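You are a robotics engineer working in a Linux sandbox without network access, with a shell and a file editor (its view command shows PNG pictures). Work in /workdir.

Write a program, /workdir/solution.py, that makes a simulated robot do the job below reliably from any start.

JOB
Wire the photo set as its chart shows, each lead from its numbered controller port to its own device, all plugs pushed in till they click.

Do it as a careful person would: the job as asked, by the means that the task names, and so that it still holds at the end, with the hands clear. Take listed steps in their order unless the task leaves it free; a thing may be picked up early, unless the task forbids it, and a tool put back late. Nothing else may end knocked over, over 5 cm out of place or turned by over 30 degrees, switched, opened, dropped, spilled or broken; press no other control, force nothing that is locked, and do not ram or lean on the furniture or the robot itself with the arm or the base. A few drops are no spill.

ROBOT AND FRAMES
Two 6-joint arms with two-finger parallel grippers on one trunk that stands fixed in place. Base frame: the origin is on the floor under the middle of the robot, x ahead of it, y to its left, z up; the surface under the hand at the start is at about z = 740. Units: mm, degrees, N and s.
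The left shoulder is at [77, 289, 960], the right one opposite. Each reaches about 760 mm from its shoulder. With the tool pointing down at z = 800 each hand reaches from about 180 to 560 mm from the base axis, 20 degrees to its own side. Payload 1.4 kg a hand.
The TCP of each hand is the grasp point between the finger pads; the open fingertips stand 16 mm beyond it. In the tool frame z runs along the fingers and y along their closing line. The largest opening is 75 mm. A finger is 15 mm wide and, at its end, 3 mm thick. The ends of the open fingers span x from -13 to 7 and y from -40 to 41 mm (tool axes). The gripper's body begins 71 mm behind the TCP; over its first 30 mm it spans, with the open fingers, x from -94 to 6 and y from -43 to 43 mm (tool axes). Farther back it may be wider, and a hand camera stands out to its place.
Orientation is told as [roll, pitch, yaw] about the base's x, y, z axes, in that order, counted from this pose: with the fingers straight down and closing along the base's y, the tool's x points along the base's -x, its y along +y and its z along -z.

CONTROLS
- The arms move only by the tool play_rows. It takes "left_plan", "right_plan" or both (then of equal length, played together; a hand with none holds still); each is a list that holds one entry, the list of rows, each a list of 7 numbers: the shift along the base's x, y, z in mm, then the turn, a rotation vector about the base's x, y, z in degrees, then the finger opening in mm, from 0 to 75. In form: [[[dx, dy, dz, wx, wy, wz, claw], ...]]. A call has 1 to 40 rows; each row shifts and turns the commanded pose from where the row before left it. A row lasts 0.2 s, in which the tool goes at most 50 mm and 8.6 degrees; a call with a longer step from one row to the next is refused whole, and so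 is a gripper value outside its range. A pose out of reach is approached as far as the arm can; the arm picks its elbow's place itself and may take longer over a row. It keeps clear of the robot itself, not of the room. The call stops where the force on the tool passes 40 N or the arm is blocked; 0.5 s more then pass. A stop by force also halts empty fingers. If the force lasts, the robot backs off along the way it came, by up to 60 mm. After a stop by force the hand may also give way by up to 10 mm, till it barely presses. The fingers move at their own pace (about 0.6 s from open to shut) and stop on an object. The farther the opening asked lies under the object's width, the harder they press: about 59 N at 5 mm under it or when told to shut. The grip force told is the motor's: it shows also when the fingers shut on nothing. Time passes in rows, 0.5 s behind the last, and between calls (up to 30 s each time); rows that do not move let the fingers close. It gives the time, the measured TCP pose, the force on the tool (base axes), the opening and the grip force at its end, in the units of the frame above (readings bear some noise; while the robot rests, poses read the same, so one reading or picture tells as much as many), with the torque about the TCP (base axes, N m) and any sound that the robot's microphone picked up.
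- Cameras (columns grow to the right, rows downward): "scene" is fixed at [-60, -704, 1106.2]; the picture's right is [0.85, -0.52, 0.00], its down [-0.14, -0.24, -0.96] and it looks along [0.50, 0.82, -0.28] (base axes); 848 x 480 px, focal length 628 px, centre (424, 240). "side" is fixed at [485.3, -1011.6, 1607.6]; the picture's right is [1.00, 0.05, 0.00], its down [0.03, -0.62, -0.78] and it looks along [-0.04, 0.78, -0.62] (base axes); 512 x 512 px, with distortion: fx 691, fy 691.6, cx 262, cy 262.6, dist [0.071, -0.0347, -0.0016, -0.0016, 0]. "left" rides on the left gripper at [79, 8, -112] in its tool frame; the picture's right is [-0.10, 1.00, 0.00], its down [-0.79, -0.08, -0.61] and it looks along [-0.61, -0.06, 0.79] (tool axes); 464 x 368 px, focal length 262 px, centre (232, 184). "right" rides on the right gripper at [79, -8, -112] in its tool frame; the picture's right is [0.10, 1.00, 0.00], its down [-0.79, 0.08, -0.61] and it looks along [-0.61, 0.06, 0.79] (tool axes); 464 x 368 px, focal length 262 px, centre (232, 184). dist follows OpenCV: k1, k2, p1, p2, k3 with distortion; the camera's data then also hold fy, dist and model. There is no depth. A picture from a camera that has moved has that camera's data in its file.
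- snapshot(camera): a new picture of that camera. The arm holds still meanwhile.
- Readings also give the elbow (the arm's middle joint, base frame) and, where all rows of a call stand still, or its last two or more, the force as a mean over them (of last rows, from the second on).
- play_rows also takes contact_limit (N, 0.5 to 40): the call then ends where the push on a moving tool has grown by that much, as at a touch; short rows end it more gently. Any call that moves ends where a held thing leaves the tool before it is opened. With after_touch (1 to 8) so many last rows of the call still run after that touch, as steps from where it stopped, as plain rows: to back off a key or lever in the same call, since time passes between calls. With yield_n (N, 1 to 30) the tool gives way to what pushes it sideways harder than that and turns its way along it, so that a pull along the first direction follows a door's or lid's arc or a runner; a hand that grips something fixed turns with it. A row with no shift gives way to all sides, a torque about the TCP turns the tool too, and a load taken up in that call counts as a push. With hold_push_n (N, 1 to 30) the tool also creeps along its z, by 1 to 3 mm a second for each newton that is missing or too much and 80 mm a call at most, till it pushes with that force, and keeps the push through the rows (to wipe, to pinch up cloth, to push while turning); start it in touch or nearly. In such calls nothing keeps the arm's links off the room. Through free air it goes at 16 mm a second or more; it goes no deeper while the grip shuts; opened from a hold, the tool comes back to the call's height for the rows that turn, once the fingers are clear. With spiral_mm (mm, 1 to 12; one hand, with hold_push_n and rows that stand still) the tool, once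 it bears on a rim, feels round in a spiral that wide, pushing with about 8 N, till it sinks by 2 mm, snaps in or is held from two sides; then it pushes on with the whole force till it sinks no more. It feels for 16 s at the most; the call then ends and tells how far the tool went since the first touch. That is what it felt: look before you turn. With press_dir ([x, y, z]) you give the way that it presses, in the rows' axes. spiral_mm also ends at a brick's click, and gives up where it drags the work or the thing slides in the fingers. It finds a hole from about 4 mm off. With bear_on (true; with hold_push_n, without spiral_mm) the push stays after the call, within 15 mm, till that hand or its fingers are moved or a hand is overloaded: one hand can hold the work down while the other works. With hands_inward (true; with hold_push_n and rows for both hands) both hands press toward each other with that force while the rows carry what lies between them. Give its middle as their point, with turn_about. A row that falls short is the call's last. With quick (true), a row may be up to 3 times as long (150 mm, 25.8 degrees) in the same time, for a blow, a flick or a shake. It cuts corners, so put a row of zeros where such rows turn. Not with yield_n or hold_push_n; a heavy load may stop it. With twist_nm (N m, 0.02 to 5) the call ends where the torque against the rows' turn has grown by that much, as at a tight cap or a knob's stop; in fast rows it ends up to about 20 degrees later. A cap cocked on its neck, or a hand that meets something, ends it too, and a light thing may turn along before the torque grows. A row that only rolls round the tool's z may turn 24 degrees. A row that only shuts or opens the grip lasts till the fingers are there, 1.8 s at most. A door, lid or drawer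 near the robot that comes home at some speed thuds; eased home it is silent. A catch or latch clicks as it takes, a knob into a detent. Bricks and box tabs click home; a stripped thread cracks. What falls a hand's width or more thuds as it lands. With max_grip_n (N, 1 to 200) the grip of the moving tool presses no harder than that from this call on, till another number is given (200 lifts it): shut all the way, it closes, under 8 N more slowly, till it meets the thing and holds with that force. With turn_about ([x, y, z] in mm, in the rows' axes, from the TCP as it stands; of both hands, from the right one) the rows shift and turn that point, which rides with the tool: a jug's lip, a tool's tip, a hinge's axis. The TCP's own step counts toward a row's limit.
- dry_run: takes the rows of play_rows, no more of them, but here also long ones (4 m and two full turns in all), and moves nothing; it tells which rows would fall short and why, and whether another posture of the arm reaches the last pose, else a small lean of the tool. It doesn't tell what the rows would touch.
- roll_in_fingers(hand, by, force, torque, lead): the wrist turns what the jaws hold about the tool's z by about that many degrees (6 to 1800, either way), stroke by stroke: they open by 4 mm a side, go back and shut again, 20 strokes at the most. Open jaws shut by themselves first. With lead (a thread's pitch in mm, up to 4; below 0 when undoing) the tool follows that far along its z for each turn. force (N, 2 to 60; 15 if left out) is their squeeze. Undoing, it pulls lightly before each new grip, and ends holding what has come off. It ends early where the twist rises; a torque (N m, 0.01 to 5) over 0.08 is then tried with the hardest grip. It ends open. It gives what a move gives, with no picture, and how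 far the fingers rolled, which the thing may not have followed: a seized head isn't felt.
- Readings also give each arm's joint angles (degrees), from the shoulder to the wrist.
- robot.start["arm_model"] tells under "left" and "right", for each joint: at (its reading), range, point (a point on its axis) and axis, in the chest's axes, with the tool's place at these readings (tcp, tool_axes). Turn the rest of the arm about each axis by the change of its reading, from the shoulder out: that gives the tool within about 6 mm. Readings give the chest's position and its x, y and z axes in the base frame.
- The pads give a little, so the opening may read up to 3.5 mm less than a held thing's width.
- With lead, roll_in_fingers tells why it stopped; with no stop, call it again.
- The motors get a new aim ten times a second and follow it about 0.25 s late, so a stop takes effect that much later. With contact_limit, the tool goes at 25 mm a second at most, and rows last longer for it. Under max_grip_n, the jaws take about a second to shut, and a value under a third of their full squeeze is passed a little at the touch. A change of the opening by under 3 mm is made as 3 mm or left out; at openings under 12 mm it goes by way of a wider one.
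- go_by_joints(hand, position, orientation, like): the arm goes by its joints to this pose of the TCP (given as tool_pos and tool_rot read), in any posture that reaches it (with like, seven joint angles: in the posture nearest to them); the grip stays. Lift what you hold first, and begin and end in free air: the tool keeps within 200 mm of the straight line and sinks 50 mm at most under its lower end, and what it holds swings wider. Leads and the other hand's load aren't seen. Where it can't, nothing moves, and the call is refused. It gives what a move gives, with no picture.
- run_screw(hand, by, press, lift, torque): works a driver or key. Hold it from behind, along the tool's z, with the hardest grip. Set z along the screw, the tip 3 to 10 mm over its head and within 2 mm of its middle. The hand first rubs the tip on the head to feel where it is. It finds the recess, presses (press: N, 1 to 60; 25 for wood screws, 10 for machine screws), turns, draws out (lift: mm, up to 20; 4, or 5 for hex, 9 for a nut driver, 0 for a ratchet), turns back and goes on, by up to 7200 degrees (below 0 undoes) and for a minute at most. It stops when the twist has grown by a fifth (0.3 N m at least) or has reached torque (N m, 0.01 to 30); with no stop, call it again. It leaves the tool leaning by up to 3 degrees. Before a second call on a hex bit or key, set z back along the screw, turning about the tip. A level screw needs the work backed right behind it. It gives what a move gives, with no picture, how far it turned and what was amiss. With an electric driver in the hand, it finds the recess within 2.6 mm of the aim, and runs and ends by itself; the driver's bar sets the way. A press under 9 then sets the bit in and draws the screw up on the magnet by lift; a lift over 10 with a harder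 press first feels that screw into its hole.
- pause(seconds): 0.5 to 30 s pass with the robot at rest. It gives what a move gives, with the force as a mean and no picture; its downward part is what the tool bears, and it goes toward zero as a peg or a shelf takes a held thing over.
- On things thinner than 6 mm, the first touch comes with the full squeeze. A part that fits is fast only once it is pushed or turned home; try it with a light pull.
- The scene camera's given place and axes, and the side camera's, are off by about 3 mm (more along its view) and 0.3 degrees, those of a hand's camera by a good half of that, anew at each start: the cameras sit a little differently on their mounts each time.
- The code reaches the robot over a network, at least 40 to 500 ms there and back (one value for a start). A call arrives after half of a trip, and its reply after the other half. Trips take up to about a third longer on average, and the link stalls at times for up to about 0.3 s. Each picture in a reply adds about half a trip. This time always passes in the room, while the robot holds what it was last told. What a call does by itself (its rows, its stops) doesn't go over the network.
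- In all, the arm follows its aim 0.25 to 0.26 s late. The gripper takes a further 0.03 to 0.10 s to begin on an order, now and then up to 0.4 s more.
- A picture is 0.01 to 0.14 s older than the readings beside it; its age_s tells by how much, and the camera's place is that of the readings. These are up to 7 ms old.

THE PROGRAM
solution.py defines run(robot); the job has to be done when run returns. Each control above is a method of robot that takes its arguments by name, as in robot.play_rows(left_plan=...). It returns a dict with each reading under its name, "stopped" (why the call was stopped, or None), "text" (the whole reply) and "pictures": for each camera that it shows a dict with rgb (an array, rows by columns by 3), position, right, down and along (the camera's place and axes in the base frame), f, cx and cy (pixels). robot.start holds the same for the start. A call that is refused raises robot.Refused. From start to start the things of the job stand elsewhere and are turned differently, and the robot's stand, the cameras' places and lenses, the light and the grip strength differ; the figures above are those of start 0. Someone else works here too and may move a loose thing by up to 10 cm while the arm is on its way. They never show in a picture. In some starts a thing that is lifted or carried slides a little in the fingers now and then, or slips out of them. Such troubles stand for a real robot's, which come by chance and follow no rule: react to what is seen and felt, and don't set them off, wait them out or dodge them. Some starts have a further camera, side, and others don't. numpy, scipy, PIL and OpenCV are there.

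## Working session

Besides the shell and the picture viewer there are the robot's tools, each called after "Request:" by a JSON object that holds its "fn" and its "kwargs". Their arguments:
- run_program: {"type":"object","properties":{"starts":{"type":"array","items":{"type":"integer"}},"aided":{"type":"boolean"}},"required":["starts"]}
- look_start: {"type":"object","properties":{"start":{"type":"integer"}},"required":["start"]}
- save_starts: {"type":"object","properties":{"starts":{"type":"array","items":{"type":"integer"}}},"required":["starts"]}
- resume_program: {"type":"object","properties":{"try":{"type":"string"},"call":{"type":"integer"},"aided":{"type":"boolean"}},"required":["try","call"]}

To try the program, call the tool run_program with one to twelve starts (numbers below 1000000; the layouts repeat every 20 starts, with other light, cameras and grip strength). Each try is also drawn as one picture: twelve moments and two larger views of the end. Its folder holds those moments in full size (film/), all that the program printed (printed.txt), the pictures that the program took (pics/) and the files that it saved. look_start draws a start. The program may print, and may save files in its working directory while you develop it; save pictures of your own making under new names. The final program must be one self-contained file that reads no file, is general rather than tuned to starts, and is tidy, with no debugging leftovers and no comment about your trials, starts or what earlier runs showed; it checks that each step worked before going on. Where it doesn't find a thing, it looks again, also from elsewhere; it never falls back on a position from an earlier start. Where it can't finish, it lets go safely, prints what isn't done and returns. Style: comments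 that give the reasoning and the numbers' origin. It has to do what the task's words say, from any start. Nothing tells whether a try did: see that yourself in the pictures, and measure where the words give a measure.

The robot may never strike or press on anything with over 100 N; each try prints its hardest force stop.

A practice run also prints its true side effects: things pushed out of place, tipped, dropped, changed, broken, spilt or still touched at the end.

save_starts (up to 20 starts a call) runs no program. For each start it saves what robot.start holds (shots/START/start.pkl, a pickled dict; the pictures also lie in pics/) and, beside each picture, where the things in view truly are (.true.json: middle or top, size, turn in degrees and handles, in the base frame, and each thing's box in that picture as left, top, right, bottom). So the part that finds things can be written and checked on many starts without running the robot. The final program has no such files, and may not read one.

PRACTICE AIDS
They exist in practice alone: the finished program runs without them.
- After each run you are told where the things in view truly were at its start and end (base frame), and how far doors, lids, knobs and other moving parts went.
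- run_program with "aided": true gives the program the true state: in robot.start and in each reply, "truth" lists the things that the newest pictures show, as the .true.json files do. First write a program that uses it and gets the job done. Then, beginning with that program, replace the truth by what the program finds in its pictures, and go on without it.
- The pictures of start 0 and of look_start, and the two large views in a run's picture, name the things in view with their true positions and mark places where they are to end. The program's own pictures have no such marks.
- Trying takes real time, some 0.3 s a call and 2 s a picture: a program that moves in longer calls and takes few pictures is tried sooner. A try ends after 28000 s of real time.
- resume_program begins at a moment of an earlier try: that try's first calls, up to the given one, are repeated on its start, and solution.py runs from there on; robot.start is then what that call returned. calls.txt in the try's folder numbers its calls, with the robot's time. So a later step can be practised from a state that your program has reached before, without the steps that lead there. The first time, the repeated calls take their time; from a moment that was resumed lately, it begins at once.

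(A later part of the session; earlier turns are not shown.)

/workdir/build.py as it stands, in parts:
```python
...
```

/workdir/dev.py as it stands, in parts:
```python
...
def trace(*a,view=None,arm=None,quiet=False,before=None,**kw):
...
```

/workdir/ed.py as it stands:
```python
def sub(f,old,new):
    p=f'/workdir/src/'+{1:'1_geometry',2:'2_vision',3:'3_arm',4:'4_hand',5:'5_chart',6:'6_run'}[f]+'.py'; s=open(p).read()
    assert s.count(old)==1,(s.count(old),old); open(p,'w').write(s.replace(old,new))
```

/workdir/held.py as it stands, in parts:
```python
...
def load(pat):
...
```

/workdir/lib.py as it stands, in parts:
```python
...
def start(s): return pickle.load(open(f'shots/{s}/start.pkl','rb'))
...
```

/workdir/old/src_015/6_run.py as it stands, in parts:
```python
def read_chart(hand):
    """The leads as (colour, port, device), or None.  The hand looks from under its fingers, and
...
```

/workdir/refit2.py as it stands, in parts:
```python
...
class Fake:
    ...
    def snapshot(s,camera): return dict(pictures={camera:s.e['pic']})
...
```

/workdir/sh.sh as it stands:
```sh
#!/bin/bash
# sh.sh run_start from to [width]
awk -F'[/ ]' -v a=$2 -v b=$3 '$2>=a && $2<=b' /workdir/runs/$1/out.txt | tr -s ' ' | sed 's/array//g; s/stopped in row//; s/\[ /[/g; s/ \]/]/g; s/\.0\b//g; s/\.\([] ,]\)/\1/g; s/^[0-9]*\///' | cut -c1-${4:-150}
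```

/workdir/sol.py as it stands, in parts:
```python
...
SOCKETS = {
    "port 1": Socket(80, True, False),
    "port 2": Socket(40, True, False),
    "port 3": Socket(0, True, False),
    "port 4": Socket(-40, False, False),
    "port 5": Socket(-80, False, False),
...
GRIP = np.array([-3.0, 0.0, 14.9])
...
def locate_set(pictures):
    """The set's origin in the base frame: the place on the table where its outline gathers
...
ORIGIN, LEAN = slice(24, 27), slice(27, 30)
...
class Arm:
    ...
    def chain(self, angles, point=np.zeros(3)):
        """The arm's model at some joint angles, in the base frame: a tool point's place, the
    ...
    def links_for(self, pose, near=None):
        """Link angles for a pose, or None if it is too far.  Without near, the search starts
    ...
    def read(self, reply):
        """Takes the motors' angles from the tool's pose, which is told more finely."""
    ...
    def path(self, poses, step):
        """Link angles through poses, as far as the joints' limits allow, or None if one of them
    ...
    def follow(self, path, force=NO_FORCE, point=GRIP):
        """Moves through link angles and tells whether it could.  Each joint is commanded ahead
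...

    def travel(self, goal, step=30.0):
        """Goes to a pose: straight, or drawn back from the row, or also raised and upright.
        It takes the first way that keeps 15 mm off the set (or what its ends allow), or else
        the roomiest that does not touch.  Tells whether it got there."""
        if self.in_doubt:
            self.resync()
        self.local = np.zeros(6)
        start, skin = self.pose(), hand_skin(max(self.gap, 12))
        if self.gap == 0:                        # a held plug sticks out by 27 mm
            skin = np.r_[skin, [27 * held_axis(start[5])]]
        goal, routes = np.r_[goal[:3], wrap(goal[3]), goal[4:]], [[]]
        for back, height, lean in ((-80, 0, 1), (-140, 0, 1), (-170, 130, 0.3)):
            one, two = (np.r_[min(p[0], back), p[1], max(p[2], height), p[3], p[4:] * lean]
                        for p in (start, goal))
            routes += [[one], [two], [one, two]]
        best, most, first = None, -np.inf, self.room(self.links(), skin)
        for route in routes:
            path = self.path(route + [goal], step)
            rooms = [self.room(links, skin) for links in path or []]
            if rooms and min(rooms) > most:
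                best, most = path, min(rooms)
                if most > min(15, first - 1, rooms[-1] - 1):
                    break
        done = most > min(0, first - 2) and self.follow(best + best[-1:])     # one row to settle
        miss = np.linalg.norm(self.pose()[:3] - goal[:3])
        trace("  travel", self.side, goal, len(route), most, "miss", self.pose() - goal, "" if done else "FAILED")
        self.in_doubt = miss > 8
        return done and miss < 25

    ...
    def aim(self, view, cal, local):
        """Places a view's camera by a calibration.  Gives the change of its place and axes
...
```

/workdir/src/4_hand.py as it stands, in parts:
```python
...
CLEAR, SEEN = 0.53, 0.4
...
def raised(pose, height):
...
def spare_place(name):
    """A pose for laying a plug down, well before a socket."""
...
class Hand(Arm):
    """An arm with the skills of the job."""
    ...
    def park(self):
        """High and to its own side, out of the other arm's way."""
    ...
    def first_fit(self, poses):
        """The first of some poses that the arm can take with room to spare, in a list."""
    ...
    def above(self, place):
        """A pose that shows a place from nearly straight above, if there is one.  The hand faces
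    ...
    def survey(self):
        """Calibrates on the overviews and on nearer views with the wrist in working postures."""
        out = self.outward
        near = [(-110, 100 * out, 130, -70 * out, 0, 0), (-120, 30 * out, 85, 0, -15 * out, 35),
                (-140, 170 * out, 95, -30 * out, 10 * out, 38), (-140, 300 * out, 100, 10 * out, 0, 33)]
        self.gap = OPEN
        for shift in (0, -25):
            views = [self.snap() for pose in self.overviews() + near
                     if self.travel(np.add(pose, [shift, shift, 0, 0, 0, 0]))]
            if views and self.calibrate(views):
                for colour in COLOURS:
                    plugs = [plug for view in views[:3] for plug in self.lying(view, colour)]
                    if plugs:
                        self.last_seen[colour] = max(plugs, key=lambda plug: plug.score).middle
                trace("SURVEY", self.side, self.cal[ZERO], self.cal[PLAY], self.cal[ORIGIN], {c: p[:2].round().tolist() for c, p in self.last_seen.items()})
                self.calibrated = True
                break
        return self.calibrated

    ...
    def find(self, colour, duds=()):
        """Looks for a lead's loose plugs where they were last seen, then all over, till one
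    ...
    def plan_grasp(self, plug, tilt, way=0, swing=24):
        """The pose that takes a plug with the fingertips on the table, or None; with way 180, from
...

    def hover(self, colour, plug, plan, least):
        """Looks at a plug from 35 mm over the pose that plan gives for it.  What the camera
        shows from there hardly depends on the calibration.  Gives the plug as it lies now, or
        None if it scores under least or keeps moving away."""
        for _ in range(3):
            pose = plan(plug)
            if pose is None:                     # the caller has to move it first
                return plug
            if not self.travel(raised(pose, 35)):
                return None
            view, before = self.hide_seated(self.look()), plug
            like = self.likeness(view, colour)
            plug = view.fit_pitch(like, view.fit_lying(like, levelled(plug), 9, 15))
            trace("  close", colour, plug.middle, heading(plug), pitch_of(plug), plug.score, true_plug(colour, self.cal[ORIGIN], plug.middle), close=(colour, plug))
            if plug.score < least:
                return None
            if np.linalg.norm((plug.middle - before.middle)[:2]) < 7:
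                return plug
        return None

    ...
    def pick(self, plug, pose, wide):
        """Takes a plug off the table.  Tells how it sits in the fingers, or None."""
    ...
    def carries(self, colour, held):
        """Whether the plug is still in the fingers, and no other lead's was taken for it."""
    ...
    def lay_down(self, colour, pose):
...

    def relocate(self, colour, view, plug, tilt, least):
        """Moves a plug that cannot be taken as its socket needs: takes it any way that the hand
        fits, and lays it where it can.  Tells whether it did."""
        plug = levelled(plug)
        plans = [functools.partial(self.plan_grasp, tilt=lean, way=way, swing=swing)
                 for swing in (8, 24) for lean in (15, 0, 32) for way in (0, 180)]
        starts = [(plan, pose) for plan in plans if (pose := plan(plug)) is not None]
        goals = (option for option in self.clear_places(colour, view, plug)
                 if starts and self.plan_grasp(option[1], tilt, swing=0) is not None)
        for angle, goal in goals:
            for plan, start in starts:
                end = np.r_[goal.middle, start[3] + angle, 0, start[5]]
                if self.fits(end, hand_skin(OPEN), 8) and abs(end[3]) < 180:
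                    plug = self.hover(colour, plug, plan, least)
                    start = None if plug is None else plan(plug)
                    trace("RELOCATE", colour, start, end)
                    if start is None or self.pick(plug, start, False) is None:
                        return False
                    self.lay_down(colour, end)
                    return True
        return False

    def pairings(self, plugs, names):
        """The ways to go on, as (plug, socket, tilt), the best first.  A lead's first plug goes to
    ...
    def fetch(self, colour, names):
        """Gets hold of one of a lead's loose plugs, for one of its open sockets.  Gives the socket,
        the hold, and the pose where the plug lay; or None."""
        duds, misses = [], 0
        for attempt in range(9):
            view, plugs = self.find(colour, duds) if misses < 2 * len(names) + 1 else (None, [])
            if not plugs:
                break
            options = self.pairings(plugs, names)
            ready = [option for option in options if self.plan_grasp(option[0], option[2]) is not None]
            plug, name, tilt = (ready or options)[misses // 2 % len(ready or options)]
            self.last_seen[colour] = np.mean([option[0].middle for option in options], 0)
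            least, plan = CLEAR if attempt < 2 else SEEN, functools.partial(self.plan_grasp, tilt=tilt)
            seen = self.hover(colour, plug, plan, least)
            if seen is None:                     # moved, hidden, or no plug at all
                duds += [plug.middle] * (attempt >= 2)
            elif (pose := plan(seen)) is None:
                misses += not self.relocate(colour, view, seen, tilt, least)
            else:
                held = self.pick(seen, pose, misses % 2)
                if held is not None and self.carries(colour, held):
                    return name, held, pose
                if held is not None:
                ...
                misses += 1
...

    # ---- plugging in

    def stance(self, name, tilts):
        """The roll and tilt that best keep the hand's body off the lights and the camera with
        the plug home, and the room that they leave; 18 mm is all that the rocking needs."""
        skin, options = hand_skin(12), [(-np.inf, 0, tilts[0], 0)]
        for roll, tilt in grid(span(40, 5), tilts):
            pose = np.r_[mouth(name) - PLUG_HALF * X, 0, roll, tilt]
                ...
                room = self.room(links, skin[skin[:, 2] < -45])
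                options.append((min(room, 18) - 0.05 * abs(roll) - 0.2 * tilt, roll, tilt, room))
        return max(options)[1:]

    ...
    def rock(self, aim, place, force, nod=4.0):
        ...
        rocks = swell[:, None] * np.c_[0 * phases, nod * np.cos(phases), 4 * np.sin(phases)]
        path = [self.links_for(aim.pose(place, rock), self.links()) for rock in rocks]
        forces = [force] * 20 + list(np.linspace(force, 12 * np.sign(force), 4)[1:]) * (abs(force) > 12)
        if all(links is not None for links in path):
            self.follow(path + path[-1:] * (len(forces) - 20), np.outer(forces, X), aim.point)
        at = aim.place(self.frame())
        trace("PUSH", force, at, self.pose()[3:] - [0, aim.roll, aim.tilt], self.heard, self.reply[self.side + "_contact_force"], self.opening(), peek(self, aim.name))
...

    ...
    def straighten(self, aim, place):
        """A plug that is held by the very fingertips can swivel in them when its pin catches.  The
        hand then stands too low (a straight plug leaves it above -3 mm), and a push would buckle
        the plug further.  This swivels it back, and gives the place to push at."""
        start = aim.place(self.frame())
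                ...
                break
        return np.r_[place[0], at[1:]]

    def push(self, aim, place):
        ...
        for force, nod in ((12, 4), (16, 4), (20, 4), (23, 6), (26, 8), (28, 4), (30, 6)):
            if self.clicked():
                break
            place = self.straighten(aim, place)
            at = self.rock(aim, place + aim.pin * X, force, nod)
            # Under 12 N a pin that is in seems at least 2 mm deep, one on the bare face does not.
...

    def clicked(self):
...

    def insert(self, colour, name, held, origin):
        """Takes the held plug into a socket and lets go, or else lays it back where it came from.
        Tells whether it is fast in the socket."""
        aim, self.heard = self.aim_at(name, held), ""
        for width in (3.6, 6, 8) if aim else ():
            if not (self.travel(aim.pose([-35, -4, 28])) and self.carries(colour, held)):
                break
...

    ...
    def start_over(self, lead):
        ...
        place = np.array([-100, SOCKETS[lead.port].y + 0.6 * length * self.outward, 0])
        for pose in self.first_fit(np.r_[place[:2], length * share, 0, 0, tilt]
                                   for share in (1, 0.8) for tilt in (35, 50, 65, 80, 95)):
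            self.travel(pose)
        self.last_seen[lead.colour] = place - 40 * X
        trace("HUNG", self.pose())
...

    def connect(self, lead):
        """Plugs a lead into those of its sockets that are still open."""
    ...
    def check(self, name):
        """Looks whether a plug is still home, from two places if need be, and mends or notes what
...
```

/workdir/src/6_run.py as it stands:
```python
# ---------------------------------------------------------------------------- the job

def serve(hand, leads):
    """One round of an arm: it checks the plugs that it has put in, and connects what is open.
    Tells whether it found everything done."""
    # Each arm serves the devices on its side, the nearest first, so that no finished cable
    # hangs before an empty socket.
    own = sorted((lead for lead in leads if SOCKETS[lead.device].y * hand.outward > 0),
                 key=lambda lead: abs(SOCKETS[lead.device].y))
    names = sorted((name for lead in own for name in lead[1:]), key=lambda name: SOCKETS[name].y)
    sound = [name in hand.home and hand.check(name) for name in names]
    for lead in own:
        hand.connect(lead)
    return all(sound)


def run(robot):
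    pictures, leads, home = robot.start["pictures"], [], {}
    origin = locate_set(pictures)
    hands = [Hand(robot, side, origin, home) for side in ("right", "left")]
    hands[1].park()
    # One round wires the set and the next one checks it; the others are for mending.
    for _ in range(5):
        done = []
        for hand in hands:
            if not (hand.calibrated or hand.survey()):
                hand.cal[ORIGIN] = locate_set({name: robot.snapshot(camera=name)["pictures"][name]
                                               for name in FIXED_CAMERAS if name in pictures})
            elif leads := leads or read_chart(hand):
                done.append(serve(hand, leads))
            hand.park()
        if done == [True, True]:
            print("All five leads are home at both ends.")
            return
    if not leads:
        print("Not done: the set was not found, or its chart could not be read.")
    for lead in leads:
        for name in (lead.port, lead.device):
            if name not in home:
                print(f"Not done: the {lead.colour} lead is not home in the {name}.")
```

```bash
cd /workdir; cat > /tmp/e1.py <<'E'
from ed import sub
# A: reach
sub(4,'''        """The roll and tilt that best keep the hand's body off the lights and the camera with
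        the plug home, and the room that they leave; 18 mm is all that the rocking needs."""
''','''        """The roll and tilt that best keep the hand's body off the lights and the camera with
        the plug home, and the room that they leave.  The rocking needs 18 mm of it, and an
        elbow bent by 60 degrees; at a far port the hand leans toward its shoulder for that."""
''')
sub(4,'''                options.append((min(room, 18) - 0.05 * abs(roll) - 0.2 * tilt, roll, tilt, room))
''','''                merit = min(room, 18) + 0.1 * min(links[2], 60) - 0.05 * abs(roll) - 0.2 * tilt
                options.append((merit, roll, tilt, room))
''')
sub(4,'''        path = [self.links_for(aim.pose(place, rock), self.links()) for rock in rocks]
        forces = [force] * 20 + list(np.linspace(force, 12 * np.sign(force), 4)[1:]) * (abs(force) > 12)
        if all(links is not None for links in path):
            self.follow(path + path[-1:] * (len(forces) - 20), np.outer(forces, X), aim.point)
''','''        path = [self.links()]
        for rock in rocks:
            links = self.links_for(aim.pose(place, rock), path[-1])
            path.append(path[-1] if links is None else links)
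        easing = list(np.linspace(force, 12 * np.sign(force), 4)[1:]) * (abs(force) > 12)
        forces = np.outer([force] * len(rocks) + easing, X)
        self.follow(path[1:] + path[-1:] * len(easing), forces, aim.point)
''')
# B: buckled
sub(4,'''        the plug further.  This swivels it back, and gives the place to push at."""''','''        the plug further.  This swivels it back, and gives the place to push at; or None if the
        plug stays bent by over 25 degrees (8.5 mm), which only a new hold can mend."""''')
sub(4,'''        return np.r_[place[0], at[1:]]
''','''        return np.r_[place[0], at[1:]] if at[2] > -8.5 else None
''')
sub(4,'''            if self.clicked():
                break
            place = self.straighten(aim, place)
''','''            if self.clicked() or (place := self.straighten(aim, place)) is None:
                break
''')
# C: hover
sub(4,'''    def hover(self, colour, plug, plan, least):
        """Looks at a plug from 35 mm over the pose that plan gives for it.  What the camera
        shows from there hardly depends on the calibration.  Gives the plug as it lies now, or
        None if it scores under least or keeps moving away."""''','''    def hover(self, colour, plug, plan, wary):
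        """Looks at a plug from 35 mm over the pose that plan gives for it.  What the camera
        shows from there hardly depends on the calibration.  Gives the plug as it lies now, or
        None if it keeps moving away.  One that does not show clearly may have been moved, so
        the wary get None; else it is taken to lie as it was seen from above."""''')
sub(4,'''            if plug.score < least:
                return None
''','''            if plug.score < CLEAR:
                return None if wary else before
''')
sub(4,"def relocate(self, colour, view, plug, tilt, least):","def relocate(self, colour, view, plug, tilt, wary):")
sub(4,"plug = self.hover(colour, plug, plan, least)\n                    start","plug = self.hover(colour, plug, plan, wary)\n                    start")
s=open('/workdir/src/4_hand.py').read()
a=s.index("        duds, misses = [], 0\n"); b=s.index("    # ---- plugging in")
s=s[:a]+'''        tried = []
        for attempt in range(8):
            # After two vain tries a place is passed over; after five the plugs are given up.
            duds = [place for place in tried if sum(np.linalg.norm(place - tried, axis=1) < 12) > 1]
            view, plugs = self.find(colour, duds) if len(tried) < 5 else (None, [])
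            if not plugs:
                break
            options = self.pairings(plugs, names)
            plug, name, tilt = min(options, key=lambda way: self.plan_grasp(way[0], way[2]) is None)
            self.last_seen[colour] = np.mean([option[0].middle for option in options], 0)
            plan = functools.partial(self.plan_grasp, tilt=tilt)
            seen = self.hover(colour, plug, plan, attempt == 0)
            if seen is None:
                continue
            if (pose := plan(seen)) is None:
                if self.relocate(colour, view, seen, tilt, attempt == 0):
                    continue
            elif (held := self.pick(seen, pose, len(tried) % 2)) is not None:
                if self.carries(colour, held):
                    return name, held, pose
                self.lay_down(colour, pose)
            tried.append(plug.middle)
        return None

'''+s[b:]
open('/workdir/src/4_hand.py','w').write(s)
# D: carry
sub(3,'''    def travel(self, goal, step=30.0):''','''    def tow(self, path):
        """Follows a path with a plug in the hand, 90 mm at a time.  If its lead snags, the hand
        stays behind; by 35 mm it gives up, so the lead never bears more than about 25 N."""
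        for first in range(0, len(path), 3):
            stretch = path[first:first + 3]
            went = self.follow(stretch)
            behind = self.chain(stretch[-1], GRIP).place - self.chain(self.links(), GRIP).place
            if not went or np.linalg.norm(behind) > 35:
                trace("SNAG", behind, self.pose())
                self.tug = np.zeros(6)
                self.follow([self.links()] * 2)
                return False
        return True

    def travel(self, goal, step=30.0):''')
sub(3,'''        done = most > min(0, first - 2) and self.follow(best + best[-1:])     # one row to settle
''','''        go = self.tow if self.gap == 0 else self.follow
        done = most > min(0, first - 2) and go(best + best[-1:])              # one row to settle
''')
sub(4,'''    def insert(self, colour, name, held, origin):''','''    def hoist(self, place, heights, yaw=0):
        """Lifts the held plug high over a place, pin upward if it can, so that its cable hangs."""
        for pose in self.first_fit((min(place[0], -100), place[1], height, yaw, 0, tilt)
                                   for height in heights for tilt in (65, 50, 80, 35, 95)):
            self.travel(pose)

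    def carry(self, goal, origin):
        """Takes the held plug to a pose.  A finished cable that lay across its lead rides up into
        the fingers and holds the hand back.  It slips off when the plug is hoisted."""
        if self.travel(goal):
            return True
        self.travel(raised(origin, 55))
        self.hoist(origin, (220, 160), origin[3])
        self.hoist(goal, (220, 160))
        return self.travel(goal)

    def insert(self, colour, name, held, origin):''')
sub(4,"if not (self.travel(aim.pose([-35, -4, 28])) and self.carries(colour, held)):","if not (self.carry(aim.pose([-35, -4, 28]), origin) and self.carries(colour, held)):")
sub(4,'''        for pose in self.first_fit(np.r_[place[:2], length * share, 0, 0, tilt]
                                   for share in (1, 0.8) for tilt in (35, 50, 65, 80, 95)):
            self.travel(pose)
''','''        self.hoist(place, (length, 0.8 * length))
''')
# E: survey once, order
sub(4,'''        """Calibrates on the overviews and on nearer views with the wrist in working postures."""
''','''        """Calibrates on the overviews and on nearer views with the wrist in working postures,
        and notes where the leads lie.  Tells whether it could."""
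''')
open('/workdir/src/6_run.py','w').write('''# ---------------------------------------------------------------------------- the job

def side_of(lead):
    """Each arm serves the devices on its side."""
    return "left" if SOCKETS[lead.device].y > 0 else "right"


def precedence(lead):
    """An arm takes its nearest device first, so that no finished cable hangs before an empty
    socket.  The middle port comes last of all: its cable could cover either arm's plugs."""
    return SOCKETS[lead.port].y == 0, side_of(lead) == "left", abs(SOCKETS[lead.device].y)


def take_turn(robot, hands, side):
    """Parks the other arm, and gives this one, or None if it cannot make out the set."""
    for other in hands.values():
        if other is not hands[side]:
            other.park()
    hand = hands[side]
    if hand.calibrated or hand.survey():
        return hand
    hand.park()
    hand.cal[ORIGIN] = locate_set({name: robot.snapshot(camera=name)["pictures"][name]
                                   for name in FIXED_CAMERAS if name in robot.start["pictures"]})
    return hand if hand.survey() else None


def run(robot):
    origin, home, leads, sound = locate_set(robot.start["pictures"]), {}, [], set()
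    hands = {side: Hand(robot, side, origin, home) for side in ("right", "left")}
    for side in ("right", "left", "right"):
        if not leads and (hand := take_turn(robot, hands, side)):
            leads = sorted(read_chart(hand), key=precedence)
    # A round connects what is open and then looks at every plug.  It ends the job only if all
    # were home untouched, since mending one plug can disturb another.
    for _ in range(4):
        for side, own in itertools.groupby([lead for lead in leads if set(lead[1:]) - set(home)], side_of):
            if hand := take_turn(robot, hands, side):
                for lead in own:
                    hand.connect(lead)
        sound = set()
        for side in hands:
            names = [name for lead in leads if side_of(lead) == side for name in lead[1:]]
            if hand := take_turn(robot, hands, side):
                sound |= {name for name in sorted(names, key=lambda name: SOCKETS[name].y)
                          if name in home and hand.check(name)}
        if len(sound) == 2 * len(leads):
            break
    for hand in hands.values():
        hand.park()
    if not leads:
        print("Not done: the set was not found, or its chart could not be read.")
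    for lead in leads:
        for name in lead[1:]:
            print(f"{lead.colour} lead, {name}:", "home" if name in sound else "NOT DONE")
''')
E
PYTHONPATH=/workdir python /tmp/e1.py; python build.py; python t28.py | grep start; python - <<'E'
import pickle
d=pickle.load(open('/workdir/runs/018_start117/log.pkl','rb')); print(d['start'].keys())
E
grep -n "^29[3-5]\b" runs/018_start117/calls.txt | cut -c1-200; sed -n 290,297p runs/018_start117/calls.txt | cut -c1-160
```

```text
018_start118 left port 2 (np.float64(-15.0), np.float64(35.0), np.float64(21.668143928156045))
018_start111 left port 2 (np.float64(-5.0), np.float64(35.0), np.float64(27.46395780084539))
018_start111 left port 1 (np.float64(0.0), np.float64(35.0), np.float64(30.338003967077906))
018_start109 right port 3 (np.float64(5.0), np.float64(35.0), np.float64(27.463909100099976))
018_start103 right port 3 (np.float64(5.0), np.float64(35.0), np.float64(27.464680615099127))
018_start103 right port 4 (np.float64(0.0), np.float64(35.0), np.float64(30.337995607123148))
018_start103 left back light (np.float64(35.0), np.float64(39.0), np.float64(19.217628388810127))
018_start118 right main light (np.float64(40.0), np.float64(35.0), np.float64(18.426523583853864))
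018_start118 right camera (np.float64(-40.0), np.float64(42.0), np.float64(12.821940443601003))
dict_keys(['stopped', 'text', 't', 'left_tool_pos', 'left_tool_rot', 'left_contact_force', 'left_moment', 'left_finger_gap', 'left_grip_force', 'left_joint angles', 'left_elbow', 'right_tool_pos', 'right_tool_rot', 'right_contact_force', 'right_moment', 'right_finger_gap', 'right_grip_force', 'right_joint angles', 'right_elbow', 'chest position', 'chest axes', 'truth', 'pictures', 'arm_model'])
293:293 512.9 s play_rows
294:294 513.9 s go_by_joints
295:295 517.8 s play_rows
290 509.0 s snapshot
291 510.5 s play_rows
292 511.5 s play_rows
293 512.9 s play_rows
294 513.9 s go_by_joints
295 517.8 s play_rows
296 518.0 s snapshot
297 521.0 s play_rows
```

```bash
cd /workdir; cat >> dev.py <<'E'
def revive(robot,G,run,call,side,home):
    """a Hand as it was at a call of an earlier run"""
    d=pickle.load(open(f'/workdir/runs/{run}/log.pkl','rb')); now=robot.start; robot.start=d['start']
    e=[e for e in d['log'] if e['cam']==side and 'cal' in e and e['n']<=call][-1]
    h=G['Hand'](robot,side,e['cal'][24:27],home); h.cal=e['cal'].copy(); h.cov=h.cov*0.05; h.calibrated=True; h.gap=24
    h.read(now); h.command=h.motors; return h
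E
cat > mini.py <<'E'
def red117(robot,G):
    import dev, numpy as np
    home={'port 1':'yellow','turntable':'yellow','port 3':'blue','port 4':'green','port 5':'white','timer':'white','camera':'green','main light':'blue'}
    h=dev.revive(robot,G,'018_start117',294,'left',home); h.last_seen['red']=np.array([-105,-29,6.])
    h.connect(G['Lead']('red','port 2','back light')); h.park()
E
python build.py "dev.PEEK=False" "import mini; return dev.main(lambda r: mini.red117(r,globals()),robot)"; tail -7 solution.py
```

```text
_run=run
def run(robot):
    import dev
    dev.PEEK=False
    import mini; return dev.main(lambda r: mini.red117(r,globals()),robot)
    dev.main(_run,robot)
```

Request:
{"fn": "resume_program", "kwargs": {"try": "018_start117", "call": 294, "aided": true}}

```text
start 117: the program ran to its end; ended at 878 s after 201 calls; force stops 0; side effects: none; picture: runs/019_start117/film.png
truly, at the start (base frame, mm): yellow lead middle [510.0, 227.0, 742.0]; yellow plug middle [454.0, 155.0, 746.0], turned 146.0 degrees; yellow plug middle [489.0, 132.0, 746.0], turned 146.0 degrees; red lead middle [436.0, 73.0, 742.0]; red plug middle [435.0, -60.0, 746.0], turned 166.0 degrees; red plug middle [476.0, -71.0, 746.0], turned 166.0 degrees; blue lead middle [307.0, -353.0, 742.0]; blue plug middle [313.0, -208.0, 746.0], turned -10.0 degrees; blue plug middle [354.0, -215.0, 746.0], turned -10.0 degrees; green lead middle [393.0, -110.0, 742.0]; green plug middle [369.0, 18.0, 746.0], turned -10.0 degrees; green plug middle [410.0, 11.0, 746.0], turned -10.0 degrees; white lead middle [499.0, -277.0, 743.0]; white plug middle [468.0, -184.0, 746.0], turned 6.0 degrees; white plug middle [510.0, -180.0, 746.0], turned 6.0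 degrees
truly, at the end (base frame, mm): yellow lead middle [443.0, 91.0, 753.0]; yellow plug middle [526.0, 50.0, 769.0], turned -91.0 degrees; yellow plug middle [527.0, 170.0, 770.0], turned -89.0 degrees; red lead middle [494.0, 127.0, 765.0]; red plug middle [526.0, 314.0, 770.0], turned 93.0 degrees; red plug middle [527.0, 10.0, 770.0], turned -90.0 degrees; blue lead middle [481.0, -157.0, 764.0]; blue plug middle [526.0, -29.0, 769.0], turned -93.0 degrees; blue plug middle [525.0, -384.0, 770.0], turned -93.0 degrees; green lead middle [468.0, -208.0, 773.0]; green plug middle [529.0, -70.0, 770.0], turned -90.0 degrees; green plug middle [529.0, -285.0, 770.0], turned -90.0 degrees; white lead middle [436.0, -157.0, 754.0]; white plug middle [529.0, -110.0, 770.0], turned -90.0 degrees; white plug middle [528.0, -190.0, 770.0], turned -90.0 degrees; chalk pack middle [435.0, -605.0, 749.0], turned 7.0 degrees
```

```bash
cd /workdir; ./sh.sh 019_start117 0 300 130 | grep -vE " look |SWEEP|^[0-9]* move"
```

```text
2 travel left [-105 17 125 -80 0 12] 0 20.53 miss [0.4 -0.6 3.4 -0.1 0.9 -0.2] 
3 found red [([-106, -29], -106, 0.89, ([-105, -30, 6, -104, 0])), ([-65, -40], -105, 0.81, ([-64, -41, 6, -104, 0]))]
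4 travel left [-65 -40 40.8 -81 10 39] 0 10.19 miss [-0.4 2.5 -1.4 -0.2 -0.2 -0.5] 
5 close red [-64.7 -39 5.8] -104.5 0 0.66 [-64 -41 6 -104 0]
9 GRIP 10.2 50.2 [-66.5 -41.4 10.2 -80.7 9.3 40.1]
11 held red 1.5 40.1 1 1 [-3.6 0.3 9 2.3 0 39.2]
13 SNAG [2.4 57.3 -17.2] [-65.5 57.1 73.2 -53.6 14.8 48.2]
14 travel left [-57 341.9 56.8 0 35 40.1] 0 20.52 miss [-12.3 -283.4 15.2 -53.3 -20.8 7.8] FAILED
17 travel left [-64.7 -39 60.8 -80.5 10 39] 0 25.25 miss [-2 0.4 0.5 -0.5 -0.1 -0.3] 
20 travel left [-100 -39 220 -80.5 0 65] 0 51.59 miss [-1.7 0.2 -3.3 -0 -0.6 -0.3] 
25 travel left [-100 341.9 220 0 0 65] 0 54 miss [-1.4 1.5 -0.5 0.5 -0.2 -0] 
28 travel left [-57 341.9 56.8 0 35 40.1] 0 32.51 miss [-0.6 0.7 0.6 0.3 0.4 0.2] 
29 held red 1.5 40.1 1 1 [-7.1 -0.8 1.4 -23.5 55 40.6]
32 TOUCH back light 35 [8.5 -7.5 19.8]
34 PUSH 7 [8.4 1.2 -0.3] [-1.2 0 -1.5] [-7.4, 0.6, 4.7] 9.9 
37 PUSH 7 [8.6 2.2 -2.8] [-1.1 0.1 -1.3] [-7.8, 1, 5.1] 9.9 
40 PUSH 7 [8.7 -1.2 -4.4] [-1.3 0.4 -1.4] [-9.8, 1.2, 6.6] 9.9 
43 PUSH 7 [8.9 0.1 -6.7] [-1.3 0.3 -1.6] [-10.3, 0.6, 5.4] 10.2 
49 PUSH 7 [8.8 3 1.3] [-0.8 -0.7 -1.6] [-6.1, 1.4, 2.6] 10.2 
52 travel left [-57 341.9 56.8 0 35 40.1] 0 17.07 miss [-4.8 1 -2.1 -0.7 -0.3 -1.2] 
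53 held red 1.5 40.1 0.94 0.94 [-7 -1.4 0.4 -24.2 56 38.8]
56 TOUCH back light 35 [10.1 -8.8 21.6]
58 PUSH 7 [8.6 -8.9 -7.5] [-1.3 0.6 -1.5] [-8.4, 0.5, 4.8] 10.2 
65 PUSH 7 [8.6 2 -8] [-1.1 0.4 -1.4] [-8.2, 0, 5] 10.2 
68 PUSH 7 [8.4 4.7 -8] [-1.4 0.5 -1.5] [-9, 0.7, 5.4] 10.2 
78 travel left [-57 341.9 56.8 0 35 40.1] 0 17.03 miss [-7.4 0.2 -4.7 -1 0.1 -1.7] 
79 held red 1.5 40.1 0.98 0.98 [-7 -1 0.7 -24.9 56 38.1]
82 TOUCH back light 35 [9.1 -10.6 20.9]
84 PUSH 7 [8.3 -11.1 -8.3] [-1.7 0 -1.8] [-8.1, -0.3, 4.4] 10.2 
107 travel left [-85 -39 30.8 -80.5 0 39] 1 18.89 miss [-2.1 -0.4 1.4 -0.5 -0.4 -0.1] 
111 RESULT red back light False
112 travel left [-85 7 125 -80 0 12] 0 37.16 miss [3.3 -1.4 3.3 0.4 0.8 0.7] 
113 found red [([-159, -107], -128, 0.86, ([-159, -106, 7, 51, 5])), ([-82, -40], 91, 0.53, ([-79, -49, 10, -103, 12]))]
114 travel left [-159.3 -106.7 40.8 -119.8 0 39] 0 42.39 miss [-0.3 1.2 -1.1 -0.1 -0.3 -0.5] 
115 close red [-162.5 -109.2 5.8] -129 0 0.72 [-159 -106 7 51 5]
119 GRIP 10.2 51 [-155.5 -117.2 11 -120.5 1.9 40.3]
121 held red 1.5 40.33 1 1 [4.7 0.2 1.4 178.2 8 40]
129 travel left [-57 341.9 56.8 0 35 40.3] 0 30 miss [-4 1.1 -1.2 0 0.4 -0.6] 
130 held red 1.5 40.33 1 1 [1.8 -0.9 0.5 177.1 7 39.8]
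133 TOUCH back light 35 [0.8 -3.1 14.1]
139 PUSH 7 [3.7 -0.3 1.3] [-1.3 -0.3 -1.2] [-6.4, 0.2, 4] 10.2 
140 PUSH 12 [3.5 1.9 0.6] [-2.3 0.4 -2.9] [-11.7, -0.9, 4.8] 10.2 
141 PUSH 16 [4.6 1.8 1.3] [-1.6 0.1 -2.2] [-12.9, -0.1, 4.3] 10.2 
142 PUSH 20 [7.1 1.2 1.6] [-1.1 -0.1 -1.6] snap [-7.7, -2.1, 4.4] 10.2 
145 RESULT red back light True
147 travel left [-120.4 -27.6 125 -80 0 12] 0 26.38 miss [-1.4 -2.2 1.9 -0.3 0 0.2] 
148 found red []
149 travel left [-225 -10 195 0 0 3] 0 54 miss [-2.2 1.9 -1.8 0.2 0.6 -1] 
150 found red []
151 travel left [-225 160 195 0 0 3] 0 54 miss [3.5 1.1 0.8 0.2 -0 0.7] 
152 found red [([-92, 39], 137, 0.77, ([-95, 41, 7, 156, -4]))]
153 travel left [-92.3 39.3 40.8 -43.2 0 15] 0 47.18 miss [1.3 -1 0.1 -0.1 -0.2 0.1] 
154 close red [-92.4 37.8 5.8] 135.67 0 0.52 [-95 41 7 156 -4]
154 RELOCATE red None [-192.3 99.3 5.8 -123.2 0 15]
155 travel left [-92.3 49.3 125 -80 0 0] 0 48.15 miss [0.7 1 2.9 0.1 0.5 -0.1] 
156 found red [([-95, 39], 133, 0.66, ([-95, 41, 7, 156, -4]))]
157 travel left [-94.7 39.4 40.8 -46.8 0 15] 0 49.23 miss [-1.8 2.6 -5.7 0 0.4 -0.9] 
158 close red [-92.6 37.4 5.8] 135.33 0 0.51 [-95 41 7 156 -4]
158 RELOCATE red [-94.7 39.4 5.8 -46.8 0 15] [-94.7 99.4 5.8 -126.8 0 15]
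162 GRIP 10.2 49.7 [-94 38.9 6.2 -47.2 0.2 15.1]
168 travel left [-94.7 99.4 30.8 -126.8 0 15] 0 41.96 miss [-0 1.6 -0.8 -0.8 -0.2 -0.2] 
173 travel left [-94.7 109.4 125 -80 0 0] 0 42.73 miss [-0.4 2.3 0.7 0.1 -0 -0.4] 
174 found red [([-98, 91], 59, 0.87, ([-98, 91, 9, 76, -12]))]
175 travel left [-98 90.6 40.8 59.5 0 35] 0 43.14 miss [-0.8 0.9 -1.1 -0.4 0.2 -0] 
176 close red [-92.9 97.6 5.8] 53.5 0 0.48 [-98 91 9 76 -12]
180 GRIP 10.6 47.5 [-91 87.6 9.6 59.3 -1.7 35.3]
182 held red 1.5 35.33 1 1 [0.8 0.1 4.8 0.9 -2 35.2]
186 travel left [-57 36 56.5 0 0 35.3] 0 24.55 miss [0.7 -0.8 0.3 -1.2 0.1 -0] 
187 held red 1.5 35.33 1 1 [0.3 -0.9 4.5 1.3 -2 35.2]
190 TOUCH port 2 0 [-3.6 -4.6 13.3]
194 PUSH 7 [0.4 1.8 3.2] [0 -0.2 -0.8] [2.8, -6.4, -3.4] 10.2 
195 PUSH 12 [1.3 3.7 2.7] [-0.1 0.5 -1.2] [-4.1, -5, -2.3] 10.2 
196 PUSH 16 [5 3.6 4.4] [0.4 0.6 -0.8] snap [-1.3, -6.6, -2] 10.2 
199 RESULT red port 2 True
201 travel left [-242.5 480.1 190.9 0 0 10] 0 28.34 miss [-1.5 0.5 -3.1 0.3 -0.4 -0.7] 
201 END real 1568 cpu 15
```

View /workdir/runs/019_start117/film.png

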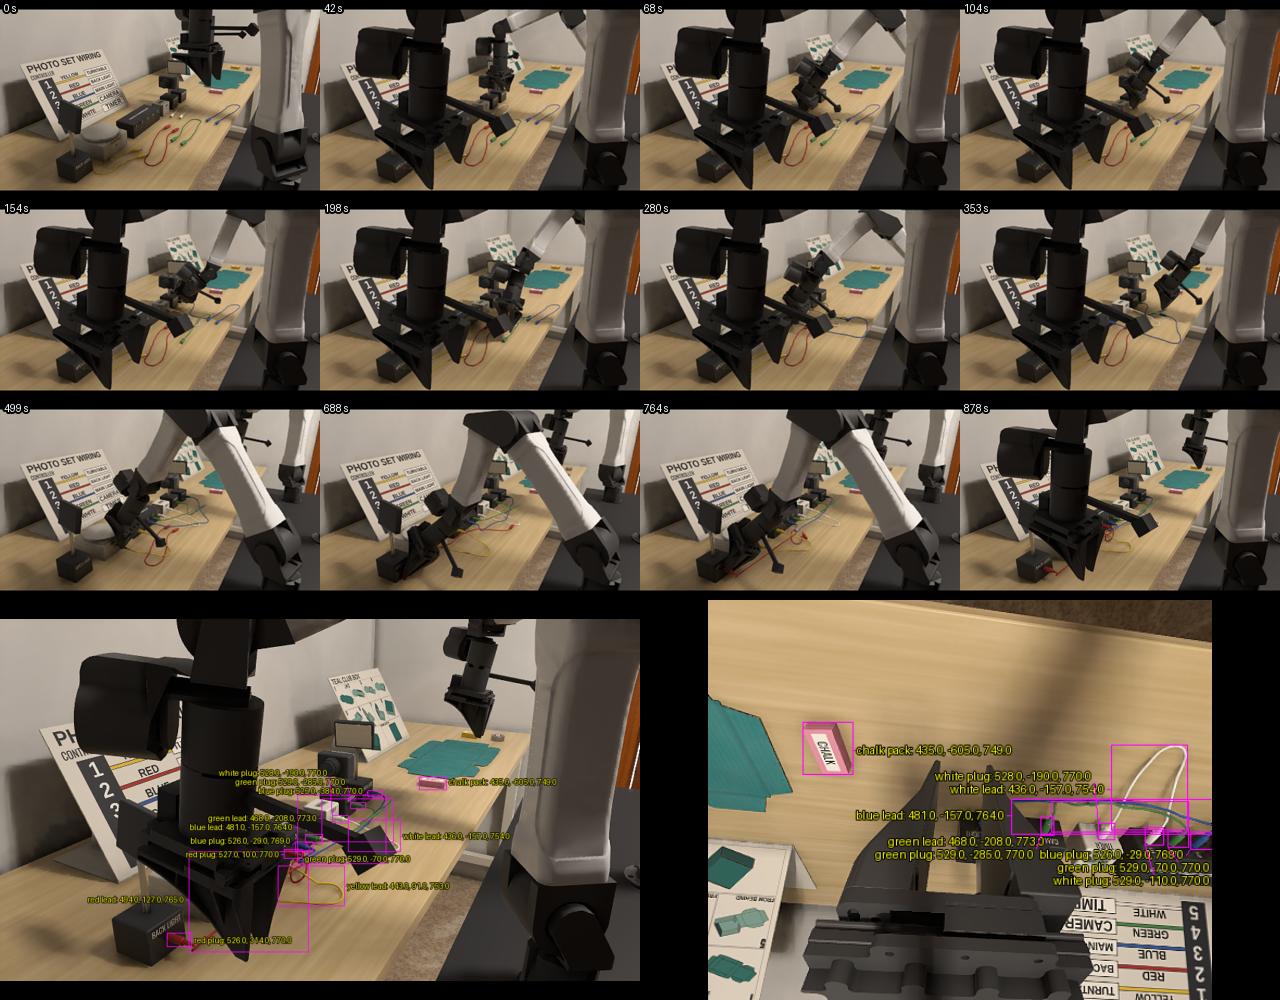

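```bash
cd /workdir; cat > /tmp/e2.py <<'E'
from ed import sub
s=open('/workdir/src/4_hand.py').read()
a=s.index("    def carry(self, goal, origin):"); b=s.index("    def insert(self")
s=s[:a]+'''    def unsnag(self, colour, name, origin):
        """A finished cable that lay across the held lead rides up into the fingers and holds the
        hand back.  It slips off when the plug is hoisted.  The plug may have swivelled by then,
        so it is laid before its socket, to be taken anew."""
        self.travel(raised(origin, 55))
        self.hoist(origin, (220, 160), origin[3])
        self.hoist(spare_place(name), (220, 160))
        self.lay_down(colour, spare_place(name))

'''+s[b:]
open('/workdir/src/4_hand.py','w').write(s)
sub(4,'''            if not (self.carry(aim.pose([-35, -4, 28]), origin) and self.carries(colour, held)):
                break
''','''            if not self.travel(aim.pose([-35, -4, 28])):
                self.unsnag(colour, name, origin)
                return False
            if not self.carries(colour, held):
                break
''')
sub(4,'''        """Takes the held plug into a socket and lets go, or else lays it back where it came from.
        Tells whether it is fast in the socket."""''','''        """Takes the held plug into a socket and lets go, or else lays it down again.  Tells
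        whether it is fast in the socket."""''')
E
PYTHONPATH=/workdir python /tmp/e2.py; python build.py
```

```text
(no output)
```

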